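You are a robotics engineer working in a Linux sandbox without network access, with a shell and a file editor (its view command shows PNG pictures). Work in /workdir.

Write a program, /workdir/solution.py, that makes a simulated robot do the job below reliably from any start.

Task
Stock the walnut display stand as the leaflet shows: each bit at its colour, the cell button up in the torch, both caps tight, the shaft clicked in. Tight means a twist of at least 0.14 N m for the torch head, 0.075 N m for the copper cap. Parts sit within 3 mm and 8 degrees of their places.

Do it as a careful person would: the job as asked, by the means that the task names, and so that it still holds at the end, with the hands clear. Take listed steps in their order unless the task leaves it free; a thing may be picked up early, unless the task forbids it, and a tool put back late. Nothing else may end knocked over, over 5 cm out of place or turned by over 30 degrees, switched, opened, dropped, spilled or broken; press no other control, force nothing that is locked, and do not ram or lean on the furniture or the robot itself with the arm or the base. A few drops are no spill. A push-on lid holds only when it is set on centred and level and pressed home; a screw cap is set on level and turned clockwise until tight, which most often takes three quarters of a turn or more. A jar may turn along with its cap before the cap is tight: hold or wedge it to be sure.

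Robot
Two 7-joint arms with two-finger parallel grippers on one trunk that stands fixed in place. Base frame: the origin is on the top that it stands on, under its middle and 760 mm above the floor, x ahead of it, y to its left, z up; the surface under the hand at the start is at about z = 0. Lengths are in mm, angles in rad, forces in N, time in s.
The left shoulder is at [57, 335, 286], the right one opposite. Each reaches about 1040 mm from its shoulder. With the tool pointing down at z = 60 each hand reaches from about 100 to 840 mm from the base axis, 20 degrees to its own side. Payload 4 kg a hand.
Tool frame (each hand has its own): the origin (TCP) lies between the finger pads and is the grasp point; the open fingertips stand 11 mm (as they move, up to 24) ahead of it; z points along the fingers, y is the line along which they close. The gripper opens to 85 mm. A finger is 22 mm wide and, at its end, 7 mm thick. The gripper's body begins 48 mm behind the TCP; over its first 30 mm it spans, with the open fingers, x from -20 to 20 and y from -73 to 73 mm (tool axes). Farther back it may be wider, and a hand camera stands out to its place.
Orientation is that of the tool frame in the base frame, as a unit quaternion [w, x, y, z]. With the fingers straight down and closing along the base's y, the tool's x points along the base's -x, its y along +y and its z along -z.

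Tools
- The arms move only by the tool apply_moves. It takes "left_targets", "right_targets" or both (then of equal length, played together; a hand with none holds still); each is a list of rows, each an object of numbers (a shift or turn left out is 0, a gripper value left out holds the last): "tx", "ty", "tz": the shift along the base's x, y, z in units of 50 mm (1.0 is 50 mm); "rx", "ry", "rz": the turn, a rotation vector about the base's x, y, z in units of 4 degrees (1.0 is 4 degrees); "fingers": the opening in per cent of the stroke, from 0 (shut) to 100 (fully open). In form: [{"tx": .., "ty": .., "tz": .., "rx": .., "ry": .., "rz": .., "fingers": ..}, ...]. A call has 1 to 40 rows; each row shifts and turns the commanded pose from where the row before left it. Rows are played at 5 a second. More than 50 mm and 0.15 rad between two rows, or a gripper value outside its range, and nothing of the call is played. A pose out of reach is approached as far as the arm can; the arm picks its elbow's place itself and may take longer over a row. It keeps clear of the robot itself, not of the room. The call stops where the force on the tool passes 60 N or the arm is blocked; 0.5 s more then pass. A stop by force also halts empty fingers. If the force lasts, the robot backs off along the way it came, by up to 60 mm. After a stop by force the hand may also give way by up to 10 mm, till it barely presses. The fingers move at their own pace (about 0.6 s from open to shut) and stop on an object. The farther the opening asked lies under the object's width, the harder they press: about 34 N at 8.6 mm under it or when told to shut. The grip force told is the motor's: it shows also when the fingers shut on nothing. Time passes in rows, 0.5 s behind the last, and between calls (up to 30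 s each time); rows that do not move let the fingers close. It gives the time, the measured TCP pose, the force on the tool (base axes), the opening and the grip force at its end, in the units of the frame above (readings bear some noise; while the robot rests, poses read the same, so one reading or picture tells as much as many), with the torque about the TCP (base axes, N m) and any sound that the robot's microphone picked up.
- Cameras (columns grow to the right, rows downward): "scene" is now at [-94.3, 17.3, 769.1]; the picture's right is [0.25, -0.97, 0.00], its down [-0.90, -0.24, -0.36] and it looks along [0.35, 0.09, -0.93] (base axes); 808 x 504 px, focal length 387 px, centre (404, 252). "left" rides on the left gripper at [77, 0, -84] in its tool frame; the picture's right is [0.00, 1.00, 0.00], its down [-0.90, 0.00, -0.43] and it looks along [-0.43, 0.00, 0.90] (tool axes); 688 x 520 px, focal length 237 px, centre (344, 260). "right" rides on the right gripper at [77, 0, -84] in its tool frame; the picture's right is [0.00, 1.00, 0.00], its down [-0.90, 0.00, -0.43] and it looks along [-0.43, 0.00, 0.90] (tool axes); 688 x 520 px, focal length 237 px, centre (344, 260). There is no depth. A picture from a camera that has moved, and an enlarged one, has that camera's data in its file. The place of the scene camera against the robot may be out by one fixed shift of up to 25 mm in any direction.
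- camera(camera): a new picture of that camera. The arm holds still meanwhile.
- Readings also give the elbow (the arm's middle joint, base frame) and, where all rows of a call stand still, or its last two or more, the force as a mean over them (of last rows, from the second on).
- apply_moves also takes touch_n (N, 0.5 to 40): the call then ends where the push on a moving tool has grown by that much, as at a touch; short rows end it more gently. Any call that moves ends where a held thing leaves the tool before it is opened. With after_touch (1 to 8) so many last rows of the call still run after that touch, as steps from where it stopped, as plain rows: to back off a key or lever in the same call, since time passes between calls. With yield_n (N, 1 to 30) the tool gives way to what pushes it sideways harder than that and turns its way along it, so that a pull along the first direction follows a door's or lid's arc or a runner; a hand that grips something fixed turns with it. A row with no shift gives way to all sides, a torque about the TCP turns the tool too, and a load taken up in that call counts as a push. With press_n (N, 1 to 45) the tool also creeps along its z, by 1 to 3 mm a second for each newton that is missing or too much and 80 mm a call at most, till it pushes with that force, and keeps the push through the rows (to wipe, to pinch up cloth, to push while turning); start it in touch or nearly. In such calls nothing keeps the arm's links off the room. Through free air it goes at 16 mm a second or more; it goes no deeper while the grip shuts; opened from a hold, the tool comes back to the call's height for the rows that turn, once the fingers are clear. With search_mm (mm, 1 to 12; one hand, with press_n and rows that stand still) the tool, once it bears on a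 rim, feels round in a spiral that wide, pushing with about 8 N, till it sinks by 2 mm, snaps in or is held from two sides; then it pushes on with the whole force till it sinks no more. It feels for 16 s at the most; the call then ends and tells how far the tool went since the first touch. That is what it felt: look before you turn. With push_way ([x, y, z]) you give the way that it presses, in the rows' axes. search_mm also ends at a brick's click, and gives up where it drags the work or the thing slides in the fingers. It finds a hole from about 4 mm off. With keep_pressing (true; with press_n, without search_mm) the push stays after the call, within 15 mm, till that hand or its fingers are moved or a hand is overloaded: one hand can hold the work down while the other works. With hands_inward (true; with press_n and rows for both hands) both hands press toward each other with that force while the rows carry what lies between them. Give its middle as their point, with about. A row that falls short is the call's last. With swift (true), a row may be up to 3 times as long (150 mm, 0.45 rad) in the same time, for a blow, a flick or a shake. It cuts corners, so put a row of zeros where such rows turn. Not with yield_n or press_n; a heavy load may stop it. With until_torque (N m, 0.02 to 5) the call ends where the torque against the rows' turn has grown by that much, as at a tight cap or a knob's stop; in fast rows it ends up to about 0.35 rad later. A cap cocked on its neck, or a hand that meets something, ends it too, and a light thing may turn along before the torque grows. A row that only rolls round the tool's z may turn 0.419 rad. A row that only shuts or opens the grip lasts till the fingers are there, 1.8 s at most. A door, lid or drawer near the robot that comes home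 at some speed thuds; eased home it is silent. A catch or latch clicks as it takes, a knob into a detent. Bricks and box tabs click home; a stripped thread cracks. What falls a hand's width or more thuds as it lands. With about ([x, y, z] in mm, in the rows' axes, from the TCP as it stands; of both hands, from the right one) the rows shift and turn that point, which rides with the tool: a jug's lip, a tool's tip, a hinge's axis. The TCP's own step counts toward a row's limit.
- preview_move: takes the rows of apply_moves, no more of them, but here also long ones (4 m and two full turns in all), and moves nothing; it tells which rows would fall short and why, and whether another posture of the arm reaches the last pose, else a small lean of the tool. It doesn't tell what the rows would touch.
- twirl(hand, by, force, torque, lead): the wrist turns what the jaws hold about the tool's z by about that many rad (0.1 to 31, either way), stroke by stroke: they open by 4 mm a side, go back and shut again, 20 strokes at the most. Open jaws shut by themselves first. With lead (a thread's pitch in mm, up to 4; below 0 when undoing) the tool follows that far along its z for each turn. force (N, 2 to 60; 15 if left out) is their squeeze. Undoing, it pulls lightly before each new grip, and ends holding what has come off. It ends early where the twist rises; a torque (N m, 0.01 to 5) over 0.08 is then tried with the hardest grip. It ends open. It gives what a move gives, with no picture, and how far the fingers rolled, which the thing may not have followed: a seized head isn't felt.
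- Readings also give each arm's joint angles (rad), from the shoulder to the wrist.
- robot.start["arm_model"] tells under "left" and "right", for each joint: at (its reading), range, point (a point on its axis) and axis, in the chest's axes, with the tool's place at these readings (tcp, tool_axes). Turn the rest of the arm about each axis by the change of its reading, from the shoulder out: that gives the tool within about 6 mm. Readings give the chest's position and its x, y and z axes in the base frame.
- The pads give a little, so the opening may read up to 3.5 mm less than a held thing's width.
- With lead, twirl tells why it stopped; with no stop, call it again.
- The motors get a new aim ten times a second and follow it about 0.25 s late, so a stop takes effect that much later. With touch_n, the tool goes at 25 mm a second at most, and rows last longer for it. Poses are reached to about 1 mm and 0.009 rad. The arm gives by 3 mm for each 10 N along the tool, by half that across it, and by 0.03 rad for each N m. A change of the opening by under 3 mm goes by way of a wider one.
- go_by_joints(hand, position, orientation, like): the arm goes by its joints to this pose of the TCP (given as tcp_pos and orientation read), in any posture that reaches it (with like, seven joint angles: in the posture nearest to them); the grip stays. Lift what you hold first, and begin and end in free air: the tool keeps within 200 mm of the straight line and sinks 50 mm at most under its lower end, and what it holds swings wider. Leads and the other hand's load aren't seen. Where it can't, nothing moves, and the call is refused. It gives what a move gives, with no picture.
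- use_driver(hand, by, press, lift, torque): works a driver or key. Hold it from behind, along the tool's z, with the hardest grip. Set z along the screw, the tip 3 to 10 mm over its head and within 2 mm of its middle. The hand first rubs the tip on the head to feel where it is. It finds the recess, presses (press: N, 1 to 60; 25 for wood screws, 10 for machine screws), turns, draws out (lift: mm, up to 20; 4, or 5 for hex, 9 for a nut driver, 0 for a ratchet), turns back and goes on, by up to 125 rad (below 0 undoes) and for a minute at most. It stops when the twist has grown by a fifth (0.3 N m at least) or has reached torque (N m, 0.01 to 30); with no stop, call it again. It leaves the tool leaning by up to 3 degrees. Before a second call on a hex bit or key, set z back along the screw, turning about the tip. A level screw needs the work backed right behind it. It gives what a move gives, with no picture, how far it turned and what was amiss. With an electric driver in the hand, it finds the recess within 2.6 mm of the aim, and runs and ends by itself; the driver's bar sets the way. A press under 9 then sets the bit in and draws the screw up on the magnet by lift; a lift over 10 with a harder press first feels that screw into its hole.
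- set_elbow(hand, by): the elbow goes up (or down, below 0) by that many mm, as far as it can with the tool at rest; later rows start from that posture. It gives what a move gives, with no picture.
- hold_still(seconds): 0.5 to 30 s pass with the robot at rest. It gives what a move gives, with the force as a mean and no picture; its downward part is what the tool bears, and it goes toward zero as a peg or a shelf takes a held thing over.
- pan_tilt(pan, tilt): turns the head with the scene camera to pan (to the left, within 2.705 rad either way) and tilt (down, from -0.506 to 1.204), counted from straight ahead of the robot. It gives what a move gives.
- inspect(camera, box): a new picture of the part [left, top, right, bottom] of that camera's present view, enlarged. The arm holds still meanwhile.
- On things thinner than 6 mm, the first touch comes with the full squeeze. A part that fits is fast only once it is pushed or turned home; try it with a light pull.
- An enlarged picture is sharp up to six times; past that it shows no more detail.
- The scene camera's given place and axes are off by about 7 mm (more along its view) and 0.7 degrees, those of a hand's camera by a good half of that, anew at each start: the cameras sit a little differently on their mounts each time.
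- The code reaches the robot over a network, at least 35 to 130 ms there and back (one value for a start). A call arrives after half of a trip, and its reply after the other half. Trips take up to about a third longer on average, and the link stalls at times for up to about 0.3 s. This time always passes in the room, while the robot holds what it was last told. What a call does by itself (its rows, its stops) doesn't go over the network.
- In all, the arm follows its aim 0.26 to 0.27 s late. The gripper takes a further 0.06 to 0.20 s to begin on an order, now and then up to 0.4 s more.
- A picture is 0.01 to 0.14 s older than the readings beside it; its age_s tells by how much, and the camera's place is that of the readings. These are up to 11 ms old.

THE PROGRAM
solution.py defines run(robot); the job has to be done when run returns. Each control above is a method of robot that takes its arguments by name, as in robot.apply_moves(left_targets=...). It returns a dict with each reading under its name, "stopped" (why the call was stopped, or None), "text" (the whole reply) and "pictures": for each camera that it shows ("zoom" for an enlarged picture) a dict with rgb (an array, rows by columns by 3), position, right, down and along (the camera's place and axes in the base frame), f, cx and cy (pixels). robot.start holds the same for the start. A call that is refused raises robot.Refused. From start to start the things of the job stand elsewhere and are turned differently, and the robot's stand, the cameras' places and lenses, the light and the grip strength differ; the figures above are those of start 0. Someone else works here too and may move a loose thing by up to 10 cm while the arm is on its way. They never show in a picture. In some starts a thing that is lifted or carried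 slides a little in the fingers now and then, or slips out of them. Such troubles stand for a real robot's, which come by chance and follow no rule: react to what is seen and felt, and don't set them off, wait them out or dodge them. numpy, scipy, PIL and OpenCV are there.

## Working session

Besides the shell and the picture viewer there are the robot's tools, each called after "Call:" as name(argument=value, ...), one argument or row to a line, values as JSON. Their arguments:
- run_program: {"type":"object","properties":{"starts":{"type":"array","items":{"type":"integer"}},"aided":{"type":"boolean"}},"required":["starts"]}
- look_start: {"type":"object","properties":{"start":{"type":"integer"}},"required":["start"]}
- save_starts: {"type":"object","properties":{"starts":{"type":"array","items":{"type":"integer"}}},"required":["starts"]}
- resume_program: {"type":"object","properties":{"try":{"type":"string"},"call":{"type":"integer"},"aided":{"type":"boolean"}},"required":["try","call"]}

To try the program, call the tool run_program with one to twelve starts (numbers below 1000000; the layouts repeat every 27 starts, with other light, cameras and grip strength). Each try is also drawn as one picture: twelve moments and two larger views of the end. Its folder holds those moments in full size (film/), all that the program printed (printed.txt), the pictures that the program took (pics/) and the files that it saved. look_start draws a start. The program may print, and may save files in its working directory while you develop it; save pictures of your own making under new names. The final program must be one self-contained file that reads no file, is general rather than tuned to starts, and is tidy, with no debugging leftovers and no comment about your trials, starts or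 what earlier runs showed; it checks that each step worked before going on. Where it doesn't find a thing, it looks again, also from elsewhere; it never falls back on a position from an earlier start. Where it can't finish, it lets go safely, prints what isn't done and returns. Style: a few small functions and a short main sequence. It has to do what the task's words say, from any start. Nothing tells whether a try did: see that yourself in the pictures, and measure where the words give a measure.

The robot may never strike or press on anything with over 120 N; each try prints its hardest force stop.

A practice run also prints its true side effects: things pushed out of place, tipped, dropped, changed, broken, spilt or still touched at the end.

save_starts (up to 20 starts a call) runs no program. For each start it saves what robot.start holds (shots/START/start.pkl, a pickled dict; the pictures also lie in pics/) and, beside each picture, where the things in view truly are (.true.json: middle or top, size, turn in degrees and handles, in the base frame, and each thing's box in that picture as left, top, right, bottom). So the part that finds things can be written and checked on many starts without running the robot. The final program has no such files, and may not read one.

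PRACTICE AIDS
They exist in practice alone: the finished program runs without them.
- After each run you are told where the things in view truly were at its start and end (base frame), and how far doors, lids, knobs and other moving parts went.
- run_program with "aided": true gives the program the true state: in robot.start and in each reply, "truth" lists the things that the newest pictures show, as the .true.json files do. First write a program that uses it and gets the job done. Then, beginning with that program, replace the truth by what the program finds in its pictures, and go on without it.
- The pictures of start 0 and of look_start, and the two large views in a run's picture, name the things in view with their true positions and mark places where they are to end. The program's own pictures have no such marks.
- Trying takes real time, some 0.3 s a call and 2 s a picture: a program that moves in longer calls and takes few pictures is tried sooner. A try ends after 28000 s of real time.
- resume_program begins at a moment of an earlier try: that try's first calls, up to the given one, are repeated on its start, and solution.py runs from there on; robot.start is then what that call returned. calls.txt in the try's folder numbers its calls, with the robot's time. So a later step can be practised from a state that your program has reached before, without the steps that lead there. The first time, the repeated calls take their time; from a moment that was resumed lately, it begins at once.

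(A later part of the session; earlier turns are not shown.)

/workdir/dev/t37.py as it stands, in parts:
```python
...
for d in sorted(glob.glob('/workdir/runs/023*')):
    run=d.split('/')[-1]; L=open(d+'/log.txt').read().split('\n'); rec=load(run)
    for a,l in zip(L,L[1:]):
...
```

View /tmp/o.png

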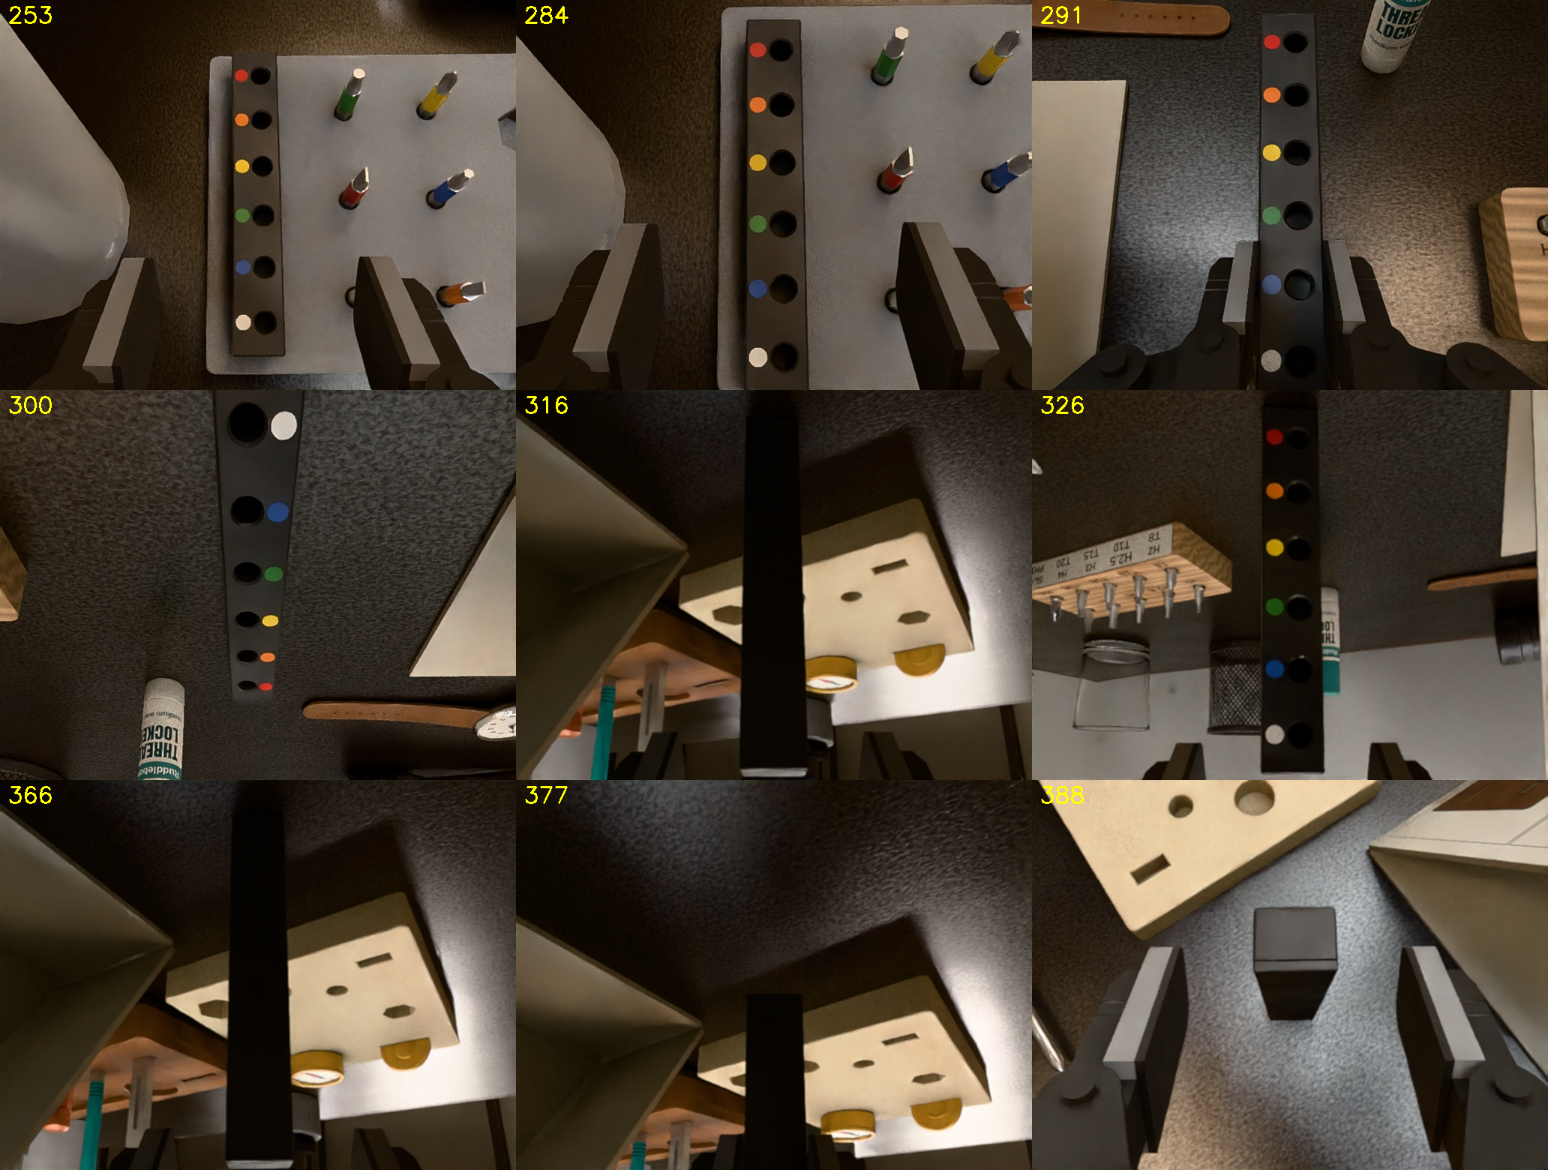

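```bash
cd /workdir/dev; cat t31.py; python3 t31.py 024_start98 right 360 380 | head -20; grep -c REFUSED ../runs/024_*/log.txt | tr '\n' ' ' | sed 's/..\/runs\/024_start//g;s/\/log.txt//g'; grep -c "go_by" ../runs/024_*/log.txt | tr '\n' ' ' | sed 's/..\/runs\/024_start//g;s/\/log.txt//g'; grep -h "leant\|hardest" ../runs/024_*/log.txt | head -3; W=230 ./lg 024_start102 105 200 | grep -v "leads_for\|slide\|find_board\|preview\|support" | head -75
```

```text
exec(open('rec.py').read())
run,side,a,z=sys.argv[1],sys.argv[2],int(sys.argv[3]),int(sys.argv[4]); rec=load(run); b=bench_of(rec); h=next(h for h in b.hands if h.side==side); last=None
np.set_printoptions(precision=1,sign=' ',floatmode='fixed')
for n in range(a,min(z,len(rec))):
    name,kw,r=rec[n]
    if name in('inspect','preview_move') or not(kw.get('hand')==side or side+'_targets' in kw): continue
    h.reply=r; j=np.array(h.reading('joint angles'))
    if last is None or np.abs(j-last).max()>.35 or name=='go_by_joints':
        print(n,name[:5],h.measured[:3,3].round().astype(int),j,posture(h.sign,h.measured),'el',(np.array(h.reading('elbow'))-elbow_for(h.sign,h.measured)).round().astype(int),int(h.is_contorted())); last=j
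360 apply [ 370 -185   82] [ 0.1  0.5 -0.4  2.2  0.4  0.6  1.8] [-0.0  0.5 -0.7  2.2  0.6  0.6  1.6] el [-18  32  10] 0
364 apply [ 392 -200  144] [ 0.1  0.8  0.1  1.6 -0.4  1.5 -0.3] [-0.2  0.8 -0.5  1.5 -0.2  1.4 -0.7] el [-8 97 17] 0
371 apply [ 238   41  206] [ 1.6  1.1  1.8  2.3 -1.4  2.1 -3.1] [-0.1  0.4 -0.9  2.3 -0.9  0.4  2.7] el [-156  391 -188] 1
373 apply [ 290 -521  398] [ 1.9  0.1  2.7  1.6 -0.0  1.6  1.3] [-2.3  0.2 -1.9  1.6  0.2  1.6  0.9] el [  69  101    9] 1
374 apply [215  -4 262] [ 1.8  1.0  2.3  2.3 -1.2  2.0 -3.1] [-0.9  0.3 -1.9  2.3 -0.4  0.5  2.0] el [-127  443 -188] 1
376 apply [ 390 -199  108] [ 0.5  0.9  0.7  1.6 -0.8  1.7  0.0] [-0.2  0.9 -0.5  1.6 -0.2  1.3 -0.7] el [ -2 229 -22] 1
101:1 102:6 105:5 67:0 68:0 69:0 72:1 80:2 84:2 87:0 93:0 98:3 101:8 102:32 105:27 67:6 68:7 69:11 72:20 80:11 84:12 87:10 93:8 98:23 [269  715.2]    l apply 5 {'touch_n': 4} [319.9, -243.7, 67.0] F [0.0, 0.6, -0.1] o 15.4 j7 -2.7 the left wrist leant on something, up to 67 N | hardest press of base, trunk or arm so far: 66 N | stops so far: 1 | stopped in row 5 (left hand): the arm was blocked (hand on something outside)
[270  716.5]    l apply 1  [320.5, -244.4, 66.7] F [0.5, 1.0, -0.7] o 19.4 j7 -2.7 the left wrist leant on something, up to 17 N | hardest press of base, trunk or arm so far: 66 N | stops so far: 1
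[271  717.9]    l apply 4  [320.7, -242.4, 118.1] F [-0.5, 1.0, 0.1] o 19.4 j7 -2.7 the left wrist leant on something, up to 8 N | hardest press of base, trunk or arm so far: 66 N | stops so far: 1
[105 326.0] r 3 [123.8,-267.1,212.0] F [0.1,-0.9,-0.4] o 48.6 j7 3.0 right hand out of reach,approached as far as the arm can: row 1 (row 1: the arm would meet the robot's body; short by 37.0 mm and 0.0 rad)
[106 327.2] r 3 [124.0,-267.9,302.6] F [-0.4,-0.1,-0.8] o 48.6 j7 3.0 
[106 327.2] REFUSED go_by_joints it found no way there; nothing moved
[107 328.6] r 5 [124.1,-268.0,212.9] F [-0.6,-0.2,0.6] o 48.6 j7 3.0 right hand out of reach,approached as far as the arm can: row 3 (row 3: the arm would meet the robot's body; short by 37.0 mm and 0.0 rad)
[107 328.6] PRINT copper capsule: the right hand cannot get there
[108 363.2] r 20 [290.6,-518.9,330.7] F [0.0,-0.9,-0.3] o 48.6 j7 1.2 
[110 363.2] plan_move copper capsule left cost 87.1 pick(124.1,-267.1,27.0 z>-170 t138.0 r-180) put(383.2,340.5,27.0 z>-150 t138.0 r180) span 19.6 to None drop 0
[111 369.4] l 24 [126.3,-267.9,123.4] F [0.7,0.3,0.7] o 48.8 j7 1.5 
[113 405.8] l 24 [292.3,518.8,329.0] F [-0.2,-0.4,0.1] o 49.0 j7 1.2 
[115 405.8] plan_move copper capsule right cost 90.9 pick(124.1,-267.1,27.0 z>-170 t138.0 r-180) put(336.8,-475.5,27.0 z>30 t138.0 r180) span 19.6 to None drop 0
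[116 410.7] r 22 [141.1,-293.6,197.6] F [1.0,-0.5,-0.3] o 48.6 j7 2.8 right hand out of reach,approached as far as the arm can: row 19 (row 19: the arm would meet the robot's body; short by 17.0 mm and 0.14 rad)
[117 411.9] r 3 [141.5,-293.7,288.7] F [-0.7,0.0,0.0] o 48.6 j7 2.8 
[117 411.9] REFUSED go_by_joints it found no way there; nothing moved
[118 416.4] r 18 [289.5,-521.2,399.9] F [0.1,-0.3,0.5] o 48.6 j7 1.2 
[119 417.8] r go_by 0 [290.1,-520.3,399.7] F [-0.1,0.3,-0.1] o 48.6 j7 1.2 
[120 422.4] r 22 [140.4,-292.3,206.2] F [-0.2,-0.1,-0.4] o 48.6 j7 2.8 right hand out of reach,approached as far as the arm can: row 19 (row 19: the arm would meet the robot's body; short by 18.0 mm and 0.14 rad)
[120 422.4] PRINT copper capsule: the right hand cannot get there
[121 456.6] r 18 [290.3,-520.2,330.1] F [-0.1,-0.4,-0.7] o 48.6 j7 1.2 
[123 456.6] plan_move copper capsule left cost 97.1 pick(124.1,-267.1,27.0 z>-170 t138.0 r-180) put(383.2,340.5,27.0 z>-150 t138.0 r180) span 19.6 to None drop 0
[124 463.2] l 24 [124.5,-265.9,154.7] F [0.4,-1.1,-0.9] o 49.0 j7 1.4 left hand out of reach,approached as far as the arm can: row 24 (row 24: the arm would meet the robot's body; short by 26.0 mm and 0.0 rad)
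[125 464.4] l 3 [124.1,-266.1,223.4] F [0.1,-1.1,0.7] o 49.2 j7 1.4 left hand out of reach,approached as far as the arm can: row 2 (row 2: the arm would meet the other arm; short by 5.0 mm and 0.0 rad)
[125 464.4] REFUSED go_by_joints it found no way there; nothing moved
[126 470.5] l 22 [289.3,518.3,398.7] F [-0.2,0.2,0.3] o 48.8 j7 1.2 
[127 474.1] l go_by 0 [289.8,520.3,399.8] F [-0.4,-0.5,0.1] o 49.4 j7 1.2 
[128 479.8] l 24 [124.8,-265.7,125.8] F [0.7,-0.1,-0.3] o 49.4 j7 1.7 
[130 479.8] refit copper capsule 0.67 (129.1,-265.9,8.5 z>-170 t90.0 r30)
[130 479.8] refit copper capsule 0.41 (129.0,-264.7,9.8 z>-170 t90.0 r60)
[130 479.8] refit copper capsule 0.58 (82.8,-273.7,8.5 z>10 t90.0 r150)
[130 479.8] refit copper capsule 0.32 (82.1,-270.2,9.8 z>10 t90.0 r180)
[131 484.8] l 15 {'touch_n': 6} [125.5,-266.1,50.9] F [1.4,-0.9,-0.4] o 29.0 j7 1.7 
[132 486.4] l 5 {'touch_n': 4} [124.8,-265.3,27.6] F [-0.5,1.4,0.1] o 29.0 j7 1.7 
[133 487.6] l 1 [124.4,-266.2,27.7] F [0.4,0.1,-0.3] o 19.7 j7 1.7 
[134 488.9] l 3 [125.1,-265.9,47.8] F [-0.2,-0.6,0.1] o 19.7 j7 1.7 
[135 495.8] l 30 [382.9,341.2,60.2] F [-0.8,0.6,-0.2] o 19.7 j7 2.4 
[136 495.8] fit_load copper capsule 0.65 moved [0.29 0.07 0.17] [ 0.12 -0.7 0.11]
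[136 495.8] take_aim (384.0,340.8,27.4 z>-150 t137.3 r180)
[137 497.9] l 6 {'touch_n': 5} [384.0,341.0,30.6] F [0.1,0.7,-0.2] o 19.7 j7 2.4 
[138 499.7] l 7 {'touch_n': 5} [384.9,341.6,27.9] F [-0.5,0.1,1.1] o 19.7 j7 2.4 @ 6: TOUCH
[138 499.7] insert copper capsule True off [0.93 0.79 0.5 ] depth 0
[139 500.7] l 1 [384.8,341.6,27.9] F [-0.8,-0.5,-0.2] o 29.8 j7 2.4 
[140 502.7] l 7 [384.3,342.0,125.5] F [0.5,-0.7,1.1] o 29.8 j7 2.4 
[142 502.7] plan_move copper capsule left cost 40.4 pick(365.0,330.0,25.9 y30.0 t180.0) put(455.0,330.0,25.9 y-60.0 t180.0) span 19.6 to None drop 0
[143 535.2] l 8 [364.6,329.3,124.3] F [-0.2,-0.2,-0.3] o 48.8 j7 2.0 
[145 535.2] refit copper capsule 0.55 (388.1,342.6,8.5 z>-150 t90.0 r30)
[145 535.2] refit copper capsule 0.29 (385.3,346.7,9.8 z>-147 t90.0 r60)
[145 535.2] refit copper capsule 0.53 (347.9,319.1,8.5 z>30 t90.0 r150)
[145 535.2] refit copper capsule 0.27 (345.8,321.5,9.8 z>33 t90.0 r-180)
[146 540.5] l 16 {'touch_n': 6} [365.8,329.2,48.9] F [0.1,0.3,-0.6] o 28.9 j7 1.8 
[147 542.2] l 5 {'touch_n': 4} [365.9,329.0,26.1] F [0.2,0.6,-0.4] o 28.9 j7 1.7 
[148 543.2] l 1 [365.9,329.1,26.1] F [0.2,-0.1,0.0] o 19.6 j7 1.7 
[149 544.4] l 3 [366.0,329.4,45.8] F [0.0,-0.4,0.0] o 19.6 j7 1.7 
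[150 553.5] l 40 [455.2,331.0,95.2] F [-0.9,-1.1,-1.0] o 19.6 j7 -2.1 
[151 554.3] l 1 [455.8,331.1,59.9] F [-0.1,-0.2,-0.6] o 19.6 j7 -2.1 
[152 554.3] fit_load copper capsule 0.54 moved [-0.11 -0.14 -0.1 ] [0.05 0.13 0. ]
[152 554.3] take_aim (454.9,330.5,25.9 y-60.0 t179.9)
[153 556.7] l 7 {'touch_n': 5} [455.7,330.6,29.6] F [0.5,-0.1,0.0] o 19.6 j7 -2.1 
[154 558.6] l 7 {'touch_n': 5} [455.2,330.5,25.9] F [-1.5,0.0,0.1] o 19.6 j7 -2.1 @ 6: TOUCH
[154 558.6] insert copper capsule True off [ 0.34 -0.01 0.03] depth 0
[155 559.6] l 1 [455.3,330.5,25.9] F [-0.5,0.5,-0.4] o 29.5 j7 -2.1 
[156 561.6] l 7 [455.3,330.4,124.4] F [0.5,-0.7,-0.4] o 29.5 j7 -2.1 
[158 561.6] plan_move copper capsule left cost 22.7 pick(440.8,354.6,26.6 z>-60 t135.0 r-180) put(207.2,25.9,63.9 z>81 t135.0 r0) span 19.6 to stand drop 0
[159 598.0] l 27 [441.3,353.0,124.2] F [0.4,0.4,0.6] o 48.4 j7 1.9 
[161 598.0] refit copper capsule 0.57 (468.3,308.8,8.5 z>120 t90.0 r30)
[161 598.0] refit copper capsule 0.35 (471.4,310.2,9.8 z>120 t90.0 r60)
[161 598.0] refit copper capsule 0.56 (446.5,346.4,8.5 z>-60 t90.0 r150)
[161 598.0] refit copper capsule 0.24 (450.0,351.6,9.8 z>-66 t90.0 r-180)
[162 603.1] l 15 {'touch_n': 6} [441.6,354.6,49.1] F [0.7,0.2,0.2] o 28.5 j7 1.9 
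[163 604.8] l 5 {'touch_n': 4} [442.0,354.9,26.4] F [0.1,-0.6,-0.8] o 28.5 j7 2.0 
[164 606.0] l 1 [442.0,354.9,26.4] F [-0.4,0.0,0.3] o 19.5 j7 2.0 
[165 607.2] l 3 [442.1,354.7,46.7] F [0.2,-0.2,-0.6] o 19.5 j7 1.9 
[166 615.9] l 25 [208.2,26.2,118.8] F [0.9,0.8,-1.1] o 19.3 j7 0.7 
[167 615.9] fit_load copper capsule 0.27 moved [-0.39 0.06 0.69] [-0.01 -0.2 0.01]
[167 615.9] take_aim (206.3,24.3,63.6 z>81 t135.2 r-0)
[168 618.1] l 6 {'touch_n': 5} [206.1,25.1,88.7] F [1.0,0.9,-0.1] o 19.3 j7 0.7 
[169 619.9] l 17 {'touch_n': 5} [206.0,24.5,86.3] F [0.6,0.0,-0.1] o 19.3 j7 0.7 @ 6: TOUCH
```

```bash
cd /workdir; ls; ls dev; wc -l dev/src/*
```

```text
__pycache__
dev
pics
runs
shots
solution.py
start0
a.py
ba0.py
ba1.py
bak
base0.py
build.sh
cal0.pkl
cal0.py
cands.pkl
ed.py
fitmodel.py
hook.py
lg
lh
main.py
mont.py
rec.py
src
st.py
t1.py
t10.py
t11.py
t12.py
t13.py
t14.py
t15.py
t16.py
t17.py
t18.py
t1b.py
t2.py
t20.py
t21.py
t22.py
t23.py
t24.py
t25.py
t26.py
t27.py
t28.py
t29.py
t3.py
t30.py
t31.py
t32.py
t33.py
t34.py
t35.py
t36.py
t37.py
t4.py
t5.py
t6.py
t7.py
t8.py
t9.py
tools.py
truth.pkl
x_cap.py
x_peck.py
x_reach.py
  432 dev/src/a_model.py
  609 dev/src/b_vision.py
  197 dev/src/c_motion.py
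  241 dev/src/d_plan.py
  556 dev/src/e_job.py
 2035 total
```

```bash
cd /workdir/dev; cat src/e_job.py
```

```text
# ---------------------------------------------------------------- what is where

TOURS = [[(340, 190), (450, 400), (210, 330)],      # x and sideways distance of the hands for overviews
         [(330, 480), (480, 250), (230, 110)]]
SURE = 0.3                                          # support that counts as seeing a thing


class Bench:
    """All that is known about the hands and the things on the table."""

    def __init__(self, robot):
        self.hands = [Hand(robot, "right"), Hand(robot, "left")]
        self.stand, *self.trays = make_boards()
        self.leaflet = make_leaflet()
        self.parts = make_parts(self.stand, *self.trays)
        self.clutter = None                         # while the table is yet to be looked over
        self.first_views, self.first_solids = [], []
        self.failures, self.done = [], []
        for part in self.parts[4:]:
            part.parent, part.local = part.tray, pose(*part.nest)

    def things(self):
        """The things whose place is known."""
        def is_known(thing):
            return not isinstance(thing, Thing) or thing.local is not None and is_known(thing.parent)

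        return [thing for thing in [self.stand, *self.trays, self.leaflet, *self.parts] if is_known(thing)]

    def riders(self, board):
        return [part for part in self.parts if part.parent is board and part.local is not None]

    def obstacles(self, but=None):
        resting = [thing for thing in self.things() if thing is not but and not isinstance(thing.parent, Hand)]
        return Obstacles(solids_of(resting), np.full(GROUND.shape[:2], 125) if self.clutter is None else self.clutter)

    def lose(self, thing, news="is not where it was"):
        if isinstance(thing, Part) and thing in self.things():
            thing.last = thing.middle
        thing.parent = thing.local = self.clutter = None
        raise Mishap(f"the {thing.name} {news}")

    def screen(self):
        """The leaflet's solids, which hide what is behind them."""
        return [] if self.leaflet.local is None else solids_of([self.leaflet])

    def bad_luck(self, hand, tool):
        """The cost of poses like those in or over which the hand has failed before."""
        return sum(cost for other, failed, cost in self.failures if other is hand
                   and norm((tool - failed)[:2, 3]) < 25 and norm((tool - failed)[:3, :3]) < 0.55)


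def park(bench, hand):
    if not hand.parked:
        travel(bench, hand, hand.parking)
        hand.parked = True


def make_room(bench, hand):
    """Parks the other hand."""
    park(bench, next(other for other in bench.hands if other is not hand))


def tour(bench, stations):
    """Takes both hands from station to station high over the table; gives each hand as it arrives."""
    for x, y in stations:
        for hand in sorted(bench.hands, key=lambda hand: hand.sign * hand.measured[1, 3]):
            target = pose(x, y * hand.sign, 390) @ DOWN
            if hand.is_contorted():
                hand.move(raised(hand.aim, max(390 - hand.aim[2, 3], 0)))
                hand.by_joints(target)
            travel(bench, hand, target, 85)
        yield from bench.hands


def overviews(bench, stations):
    return [hand.picture((145, 0, 543, 301)) for hand in tour(bench, stations)]


def enlargements(bench, stations, points):
    """For each point, enlarged pictures of it from those stations that have it in plain view."""
    views = [[] for _ in points]
    for hand in tour(bench, stations) if points else ():
        taken, eye = [], hand.pose @ hand.lens.pose
        for point, own in zip(points, views):
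            x, y, z = apply(inv(eye), point)
            sightline = np.linspace(point, eye[:3, 3], 50)
            is_clear = np.all(floor_under(sightline, bench.screen() + TRUNK) < sightline[:, 2])
            if is_clear and abs(x) < z and -z < y < 0.25 * z and len(own) < 5:
                view = next((view for view in taken if view.shows(point, 160)), None) or hand.look(point, 110)
                taken.append(view)
                own.append(view)
    return views


def close_views(bench, hand):
    """Pictures of the stand from three places, with the wrist turned three ways."""
    x, y = bench.stand.pose[:2, 3]
    make_room(bench, hand)
    views = []
    for wrist, aside in ((2.1, -40), (0, 0), (-2.1, 40), (-1, 0), (1, 40)):
        tools = [pose(max(x, 215), y + aside * hand.sign, 175, yaw) @ pose(30) @ DOWN for yaw in range(0, 360, 10)]
        tool = min(tools, key=lambda tool: abs(posture(hand.sign, tool)[6] - wrist))
        if len(views) < 3 and hand.can_reach(tool):
            travel(bench, hand, tool)
            views.append(hand.picture((165, 40, 523, 311)))
    return views


def calibrate(bench, views):
    """Learns how each camera sits on its hand from pictures of the stand; tells whether that worked."""
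    stand = bench.stand
    if not any(find_board([view], stand, lift=10) > 1.3 * SURE for view in views):
        return False
    rough, matches = raised(stand.pose, -stand.pose[2, 3]), []
    yaws = np.arctan2(rough[1, 0], rough[0, 0]) / DEG + np.arange(-6, 7, 3)
    for view in views + [view for hand in bench.hands for view in close_views(bench, hand)]:
        if find_board([view], stand, yaws=yaws, lift=10) > SURE and norm((stand.pose - rough)[:2, 3]) < 30:
            matches.append(Match(view, stand, [], 3))
    stand.local = rough
    views = [match.view for match in matches]
    if len(views) < 6:
        return False
    unknowns = [(stand, rigid(rough[:3, 3]), (20, 20, 0, 0, 0, 5))]
    unknowns += [(hand.lens, LENS, (5, 5, 5, 0.5, 0.5, 0.5)) for hand in bench.hands]
    adjust([(view, stand) for view in views], unknowns, [], (15, 3, 2, 1.5, 1), matches)
    if min(support([view], [stand], []) for view in views) > 0.8 * SURE:
        return True
    for hand in bench.hands:
        hand.lens.local = LENS
    return False


def find_boards(bench, views):
    """Confirms or finds the stand, the trays and the leaflet; those not seen become unknown."""
    taken = []
    for board in [bench.stand, *bench.trays, bench.leaflet]:
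        riders = bench.riders(board)
        yaws = range(-110, -69, 2) if board is bench.leaflet else range(0, 360, 3)
        score = 0 if board.local is None else slide(views, board, riders, (4, 2), 5, riders) + 0.08
        if score < 1.3 * SURE:
            score, board.local = max((score, board.local), (find_board(views, board, riders, taken, yaws), board.local),
                                     key=lambda fit: fit[0])
        if score < (0.8 if bench.first_views else 1) * SURE:
            board.local = None
        else:
            taken.append(board)
    for hand in bench.hands if bench.leaflet in taken else ():
        sheet = [apply(bench.leaflet.pose, bench.leaflet.holes[0])]
        paper = np.vstack([view.rgb[view.mask(sheet, -5)] for view in views if view.lens is hand.lens])
        if len(paper) > 2000:
            white = np.percentile(paper, 60, axis=0)
            hand.lens.gains = white.mean() / white


def cues_for(bench, part, views, earlier):
    """Marks in the overviews what has changed since earlier ones, or else what may be the part by its looks."""
    parts = [thing for thing in bench.things() if isinstance(thing, Part)]
    ignored, cues = solids_of(parts) + bench.screen(), []
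    holes = [apply(board.pose, hole) for board in bench.things() if board not in parts for hole in board.holes]
    stand = solids_of({bench.stand} & set(bench.things()))
    for view, before in itertools.zip_longest(views, earlier):
        if before:
            small = [hole for hole in holes if np.ptp(hole, axis=0).max() < 36]
            cues.append(cue(view, novelty(view, before, bench.first_solids), ignored + small))
        elif part.colour:
            cues.append(cue(view, without_long_patches(view, likeness(view, part.colour), part), ignored + stand))
        else:
            cues.append(cue(view, without_long_patches(view, novelty(view), part), ignored + holes))
    return cues


def settle(bench, part):
    """Notes what a part that was found stands in, or that it lies flat if it all but does."""
    for parent, place in part.places(bench.things()):
        off = inv(parent.pose @ place) @ part.pose
        is_there = norm((apply(off, part.centre) - part.centre) / [3, 3, 6]) < 1 and off[2, 2] > 0.98
        if is_there and (part.turns > 1 or part.faces == 24 or off[0, 0] > 0.99):
            part.parent, part.local = parent, place
            return
    up = grip_frames(part)[0][:3, 2]
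    if up @ part.pose[2, :3] > np.cos(4 * DEG):
        middle = rigid(part.middle)
        flat = middle @ rigid(turn=np.cross(part.pose[:3, :3] @ up, [0, 0, 1])) @ inv(middle) @ part.pose
        lowest = apply(flat, part.corners)[:, 2].min()
        floor = min((0, 19, 32), key=lambda z: abs(z - lowest))
        if abs(floor - lowest) < 3.2:
            part.local = raised(flat, floor - lowest)


def leads_for(bench, part, views, cues):
    """The places that deserve a closer look for a part."""
    others = bench.things()
    spots = sightings(cues, part, others)
    for parent, place in part.places(others) if bench.first_views else ():
        part.parent, part.local = parent, place
        if support(views, [part], others) > 0.7 * SURE:
            spots = [part.middle] + [spot for spot in spots if norm(spot - part.middle) > 25]
    part.parent = part.local = None
    return spots


def search(bench, parts, views, earlier, stations, least):
    """Looks closely at the places where the overviews suggest each part; the clearest finds come first."""
    leads, finds, others = [], [], bench.things()
    for part in parts:
        cues = cues_for(bench, part, views, earlier)
        if not bench.first_views and part.tray in others:
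            part.parent, part.local = part.tray, pose(*part.nest)
            if outline_scores(cues, part, part.pose[None, :3, :3], part.middle[None], 1.5)[0] > 0.32:
                continue
            part.parent = part.local = None
        leads += [(part, cues, spot) for spot in leads_for(bench, part, views, cues)]
    for (part, cues, spot), close in zip(leads, enlargements(bench, stations, [spot for *_, spot in leads])):
        if len(close) > 1:
            finds.append((examine(cues, close, part, spot, others) * nearness(part, spot), part, part.pose))
            part.local = None
    for score, part, where in sorted(finds, key=lambda find: -find[0]):
        gaps = [norm(other.middle - apply(where, part.centre)) for other in parts if other.local is not None]
        if score > least and part.local is None and min(gaps, default=99) > 18:
            part.put(None, where)
            settle(bench, part)


def survey(bench, wanted, views=None):
    """Looks over the table, from further stations too, till the boards and the parts wanted are found."""
    bench.clutter = None
    views, stations = views or overviews(bench, TOURS[0]), TOURS[0]
    for attempt in range(0 if bench.first_views else 1, 3):
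        if attempt == 2:
            views, stations = views + overviews(bench, TOURS[1]), TOURS[0] + TOURS[1]
        find_boards(bench, views)
        search(bench, [part for part in wanted if part.local is None], views,
               bench.first_views * (attempt != 1), stations[::-1], (0.4, 0.46, 0.36)[attempt])
        missing = [thing.name for thing in [bench.stand, *bench.trays, bench.leaflet, *wanted] if thing.local is None]
        if not missing:
            break
        print("Not seen so far:", ", ".join(missing))
    bench.clutter = map_clutter(views, bench.things(), bench.screen())


def get_bearings(bench):
    """Calibrates the cameras and finds everything, keeping the first pictures to compare later ones with."""
    for _ in range(3):
        views = overviews(bench, TOURS[0])
        if calibrate(bench, views):
            survey(bench, bench.parts[:4], views)
            bench.first_views = views
            bench.first_solids = solids_of(thing for thing in bench.things() if isinstance(thing, Part))
            return
    raise Mishap("the stand cannot be made out")


def sight(bench, view, thing, least=SURE):
    """Refines the place of a thing from a close picture; tells whether it is there."""
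    before, others = thing.local, bench.things()
    if isinstance(thing, Part):
        score = refit([view], thing, others, 2 if thing.parent else 7)
    else:
        score = slide([view], thing, others, (4, 2, 1), 4, bench.riders(thing) if thing in bench.trays else ())
    if score < SURE:
        thing.local = before
    return score >= least


def look_down(bench, thing, point):
    """A close picture of a point on a tray or on the rail, which also refines the place of what carries it."""
    point = apply(thing.pose, point)
    hand, board = bench.hands[int(point[1] > 0)], thing.parent or thing
    tools = [pose(*point[:2], 170, yaw) @ DOWN for yaw in range(0, 360, 30)]
    obstacles = bench.obstacles()
    make_room(bench, hand)
    travel(bench, hand, min(tools, key=lambda tool: strain(hand, tool) + obstacles.crowding(tool, 85)
                            + abs(posture(hand.sign, tool)[6] - hand.reading("joint angles")[6])), 85)
    view = hand.look(point, 100)
    if not sight(bench, view, board):
        bench.lose(board)
    return view


def match_bits(bench, rail):
    """Gives each bit the hole in the rail whose dot has its colour."""
    view = look_down(bench, rail, (0, 0, 16))
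    dots = np.array([dot_colour(view, rail, x) for x, _ in RAIL_HOLES])
    bits = [part for part in bench.parts if part.holder is rail]
    view = look_down(bench, rail.tray, (0, -3, 30))
    bands = [side_colour(view, bit) for bit in bits]
    seen = [support([view], [bit], bench.things()) for bit in bits]
    misfit = np.abs(np.subtract.outer(dots, bands)) - np.outer(1 - np.abs(dots), seen)
    places = [(bit.nest, bit.parent, bit.local) for bit in bits]
    for bit, dot, k in zip(bits, dots, linear_sum_assignment(misfit)[1]):
        bit.nest, bit.parent, bit.local = places[k]
        bit.colour = (np.angle(dot) / DEG, 20, 0.2) if abs(dot) > 0.5 else None


# ---------------------------------------------------------------- the steps

def hover_over(tool, opening):
    """A pose above a grasp from which the camera sees the part and the fingers are clear of it."""
    lowest = apply(tool, hand_points(round(opening)))[:, 2].min()
    return raised(tool, max(70, 100 - lowest))


def check_place(bench, view, part):
    """Refines the place of a part, or of what it rides on, from a close picture."""
    if part.parent and not sight(bench, view, part.parent):
        bench.lose(part.parent)
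    parent, local, score = part.parent, part.local, support([view], [part], bench.things())
    if parent is None or score < 1.3 * SURE:
        found = refit([view], part, bench.things(), 7) if parent else refit_loose(view, part, bench.things())
        if parent and found < score + 0.08:
            part.local, found = local, score
        if found < 0.9 * SURE:
            bench.lose(part)
    if part.name == "compass" and part.pose[2, 2] > 0.9:
        part.local = part.local @ pose(yaw=needle_turn(view, part))


def shove(bench, part):
    """Pushes a part that the fingers cannot get round to where there is more room."""
    hand, start, end = Planner(bench, part).shove()
    make_room(bench, hand)
    travel(bench, hand, hover_over(start, 0), 0)
    hand.move(start, 5, touch_n=4) or hand.move(end, 5, touch_n=10)
    hand.move(hover_over(hand.aim, 0), 15)
    bench.failures.append((hand, start, 20))
    bench.lose(part, "had to be pushed clear")


def approach(bench, part):
    """Plans, hovers over the part and looks, till the picture bears out the plan."""
    for _ in range(5):
        plan = plan_move(bench, part) or shove(bench, part)
        hand, assumed, span = plan.hand, part.pose, plan.grip.span
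        tool = assumed @ plan.grip.tool
        travel(bench, hand, hover_over(tool, span), span + GAP + 20)
        if "fall short" in hand.preview(path(hand.aim, raised(tool, -6))):
            bench.failures.append((hand, tool, 10))
            continue
        check_place(bench, hand.look(part.middle, 110 if part.parent else 25 + part.size.max() / 2), part)
        moved = inv(assumed) @ part.pose
        if norm(moved[:3, 3]) < 5 and norm(turn_of(moved)[:2 if part.faces == part.turns == 24 else 3]) < 10 * DEG:
            return plan
    raise Mishap(f"the {part.name} cannot be got at")


def pick(bench, part, plan):
    """Lowers the fingers round the part, feeling for anything in the way, shuts them and lifts."""
    hand, above, tool, span = plan.hand, plan.hand.aim, part.pose @ plan.grip.tool, plan.grip.span
    heights, tips = part.heights, apply(tool, hand_points(round(span)))[:, 2].min()
    thin = tips < heights.min() + 1.3
    touched = (hand.play(path(hand.aim, raised(tool, heights.max() + 8 - tips), 5), span + GAP, touch_n=6)
               or hand.move(raised(tool, -1.5 * thin), 2.5 if thin else 5, touch_n=2.5 if thin else 4))
    blocked = hand.pose[2, 3] - tool[2, 3] > (1.8 if touched else 2.6) or not hand.is_at(tool)
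    off = (inv(tool) @ hand.pose)[:3, 3] * [0.7, 0, 0.7]
    if not blocked:
        hand.grip(0)
    if blocked or not -4.5 < hand.opening - span < 3.5:
        hand.grip(span + GAP + 4)
        hand.move(raised(hand.aim, above[2, 3] - hand.aim[2, 3]), 15)
        bench.failures.append((hand, tool, 4))
        bench.lose(part, "was missed by the fingers")
    part.parent, part.local = hand, inv(plan.grip.tool @ rigid(off))
    hand.load, hand.span, hand.heard = part, hand.opening, ""
    hand.move(raised(hand.aim, 20), 7)


def take_aim(bench, hand, goal, touching):
    """Looks at the load and the goal together; gives the tool's pose that puts the one in the other."""
    mouth = apply(goal.pose, hand.load.centre)
    mouth[2] = apply(goal.pose, hand.load.corners)[:, 2].min() + goal.depth
    view = hand.look(mouth + [0, 0, 8], 50) if touching else hand.look(mouth + [0, 0, 18], 100)
    if goal.parent and unit(view.eye[:3, 3] - mouth)[2] > 0.5:
        board = goal.parent.parent or goal.parent
        if not touching and not sight(bench, view, board):
            bench.lose(board)
        if goal.parent is not board:
            sight(bench, view, goal.parent)
    fit_load(view, hand.load, bench.things())
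    if touching:
        fit_swing(view, hand.load)
    return goal.pose @ inv(hand.load.local)


def insert(bench, hand, goal, tool):
    """Lowers the load into its goal. Where it lands on the rim, looks, lifts a little and aims again."""
    part = hand.load
    for aside in 0, 0, 0, 0, 1.3, -1.3, 1.2j, -1.2j, 2.6, -2.6, 3.9, -3.9:  # mostly along the camera's view
        aside *= complex(*unit(((tool @ LENS)[:3, 3] - part.middle)[:2]))
        aimed = pose(aside.real, aside.imag) @ tool
        inside = raised(aimed, max(goal.depth - 3, -2.5))
        if not hand.move(raised(aimed, goal.depth + 3), 5, touch_n=5):
            hand.play(path(hand.aim, inside, 1.2) + path(inside, raised(aimed, -2.5 if goal.drop else -7), 2.5),
                      touch_n=5)
        if hand.pose[2, 3] - tool[2, 3] < goal.depth - 1.4 or not goal.depth:
            break
        tool = take_aim(bench, hand, goal, True)
    if part.clicks and goal.parent is part.holder:
        hand.move(raised(hand.aim, -8 - goal.depth), 2.5, touch_n=22)
        return "snap" in hand.heard or "click" in hand.heard
    overhang = (part.middle - hand.pose[:3, 3]) * [1, 1, 0]
    if goal.depth and norm(overhang) > 25 and part.size[0] > 100:   # draws its far end off the rim
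        aimed = rigid(-2 * unit(overhang)) @ aimed
        hand.move(rigid(-2 * unit(overhang)) @ hand.aim, 1, touch_n=3)
    if goal.depth and hand.pose[2, 3] - tool[2, 3] > 1.2:
        hand.move(raised(aimed, -3.5), 2.5, touch_n=10)
    return hand.pose[2, 3] - tool[2, 3] < (goal.depth / 3 if goal.depth else 5)


def is_caught(hand):
    """Whether a cap has taken its thread: lifted off the rim, it is then still held from the side."""
    lifted = raised(hand.aim, 5.5)
    hand.move(lifted)
    held = hand.move(lifted @ pose(y=6), 2, touch_n=3)
    hand.move(lifted)
    return bool(held)


def set_on(bench, hand, goal, tool):
    """Lowers a cap on its neck. Where it lands on the rim, rubs it lightly round till the thread catches."""
    turns = np.arange(32)
    spiral = np.minimum(1 + turns / 8, 4.5) * np.exp(0.9j * turns)
    for attempt in range(4):
        hand.move(raised(tool, goal.depth + 3), 5, touch_n=5) or hand.move(raised(tool, -7), 1.2, touch_n=4)
        if attempt:
            pressed = raised(hand.aim, -1.2)
            hand.play([pose(spot.real, spot.imag) @ pressed for spot in spiral] + [pressed])
        if is_caught(hand):
            return bool(hand.move(raised(tool, -7), 2, touch_n=4))
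        tool = take_aim(bench, hand, goal, True)
    return False


def let_go(hand):
    """Opens the fingers and draws the hand back."""
    hand.load = None
    hand.grip(hand.span + GAP + 1)
    hand.move(hover_over(hand.aim, hand.span), 15)


def put(bench, hand, goal):
    """Carries the load to a goal, puts it in and lets go."""
    part = hand.load
    lower = set_on if part.torque and goal.parent is part.holder else insert
    for _ in range(2):
        travel(bench, hand, raised(goal.pose @ inv(part.local), goal.depth + SLIDE))
        if lower(bench, hand, goal, take_aim(bench, hand, goal, False)):
            part.parent, part.local = goal.parent, goal.local
            let_go(hand)
            return
        hand.move(raised(hand.aim, 10), 10)
    bench.failures.append((hand, hand.aim, 4))
    raise Mishap(f"the {part.name} does not go in")


def put_back(bench, hand, origin):
    """Returns the load to where it came from, or else lowers it till it touches something and lets go."""
    part = hand.load
    try:
        put(bench, hand, origin)
    except Mishap:
        if hand.load:
            hand.move(raised(hand.aim, -hand.aim[2, 3]), 5, touch_n=4)
            let_go(hand)
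        bench.lose(part, "could not be put back")


def confirm(bench, hand, part):
    """Looks, if need be from two heights, whether a part that was let go is where it should be."""
    for least in 1.1 * SURE, 0.9 * SURE:
        view = hand.look(part.middle, 70)
        if tally([view], [part], bench.things())[1] < 40 or sight(bench, view, part, least):
            return
        hand.move(raised(hand.aim, 50))
    bench.lose(part)


def carry(bench, part):
    """Takes a part one move nearer to its seat; if that fails, back to where it was."""
    plan = approach(bench, part)
    sunk = solids_of([part.parent])[0][:, 2].max() - part.heights.min() if part.parent else 0
    origin = Goal(part.parent, part.local, sunk * (sunk > 1))
    pick(bench, part, plan)
    try:
        put(bench, plan.hand, plan.goal)
    except Mishap:
        if plan.hand.load:
            put_back(bench, plan.hand, origin)
        raise
    if part.parent:
        confirm(bench, plan.hand, part)


def screw(bench, part):
    """Turns a cap that sits on its neck clockwise till it is tight."""
    obstacles, (span, _, length) = bench.obstacles(but=part), part.size
    grip = pose(z=part.holds[0] + 1) @ DOWN @ pose(z=-fingertip(span))

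    def cost(hand, yaw):
        sweep = [part.pose @ pose(yaw=yaw - back) @ grip for back in range(0, 136, 45)]
        wrist = hand.sign * posture(hand.sign, sweep[0])[6]
        return (4 * hand.parked + abs(wrist + 1) + bench.bad_luck(hand, sweep[0])
                + sum(strain(hand, tool) + obstacles.crowding(tool, span + GAP) for tool in sweep))

    hand, yaw = min(itertools.product(bench.hands, range(0, 360, 20)), key=lambda way: cost(*way))
    tool = part.pose @ pose(yaw=yaw) @ grip
    make_room(bench, hand)
    travel(bench, hand, hover_over(tool, span), span + GAP + 4)
    hand.move(raised(tool, length), 20)
    reason = hand.move(tool, 5, touch_n=4)
    for _ in range(4):
        reason = reason or hand.call("twirl", hand=hand.side, by=24, force=15, torque=part.torque, lead=1.5)
    sunk = tool[2, 3] - hand.measured[2, 3]
    hand.grip(span + GAP + 4)
    hand.move(hover_over(hand.aim, span), 15)
    if "torque asked for" not in (reason or ""):
        bench.failures.append((hand, tool, 4))
        bench.lose(part, "is not tight")
    part.local = raised(part.local, -np.clip(sunk, 0, 4))
    confirm(bench, hand, part)


def stock(bench, part):
    """Gets one part into its place, looking afresh after each mishap."""
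    for _ in range(12):
        try:
            if bench.clutter is None or part not in bench.things():
                survey(bench, [part])
            if not {part, bench.stand} <= set(bench.things()):
                return
            if part.parent is not part.holder:
                carry(bench, part)
            if part.parent is part.holder:
                if part.torque:
                    screw(bench, part)
                if part.name == "bit rail" and part.tray in bench.things():
                    match_bits(bench, part)
                bench.done.append(part)
                return
        except Mishap as mishap:
            print(f"{part.name}: {mishap}")


def run(robot):
    bench = Bench(robot)
    try:
        get_bearings(bench)
        for part in bench.parts:
            if part.holder is bench.stand or part.holder in bench.done:
                stock(bench, part)
    except Mishap as mishap:
        print(mishap)
    for hand in bench.hands:
        with contextlib.suppress(Mishap):
            park(bench, hand)
    undone = [part.name for part in bench.parts if part not in bench.done]
    print("Not done: " + ", ".join(undone) if undone else "The stand is stocked.")
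```

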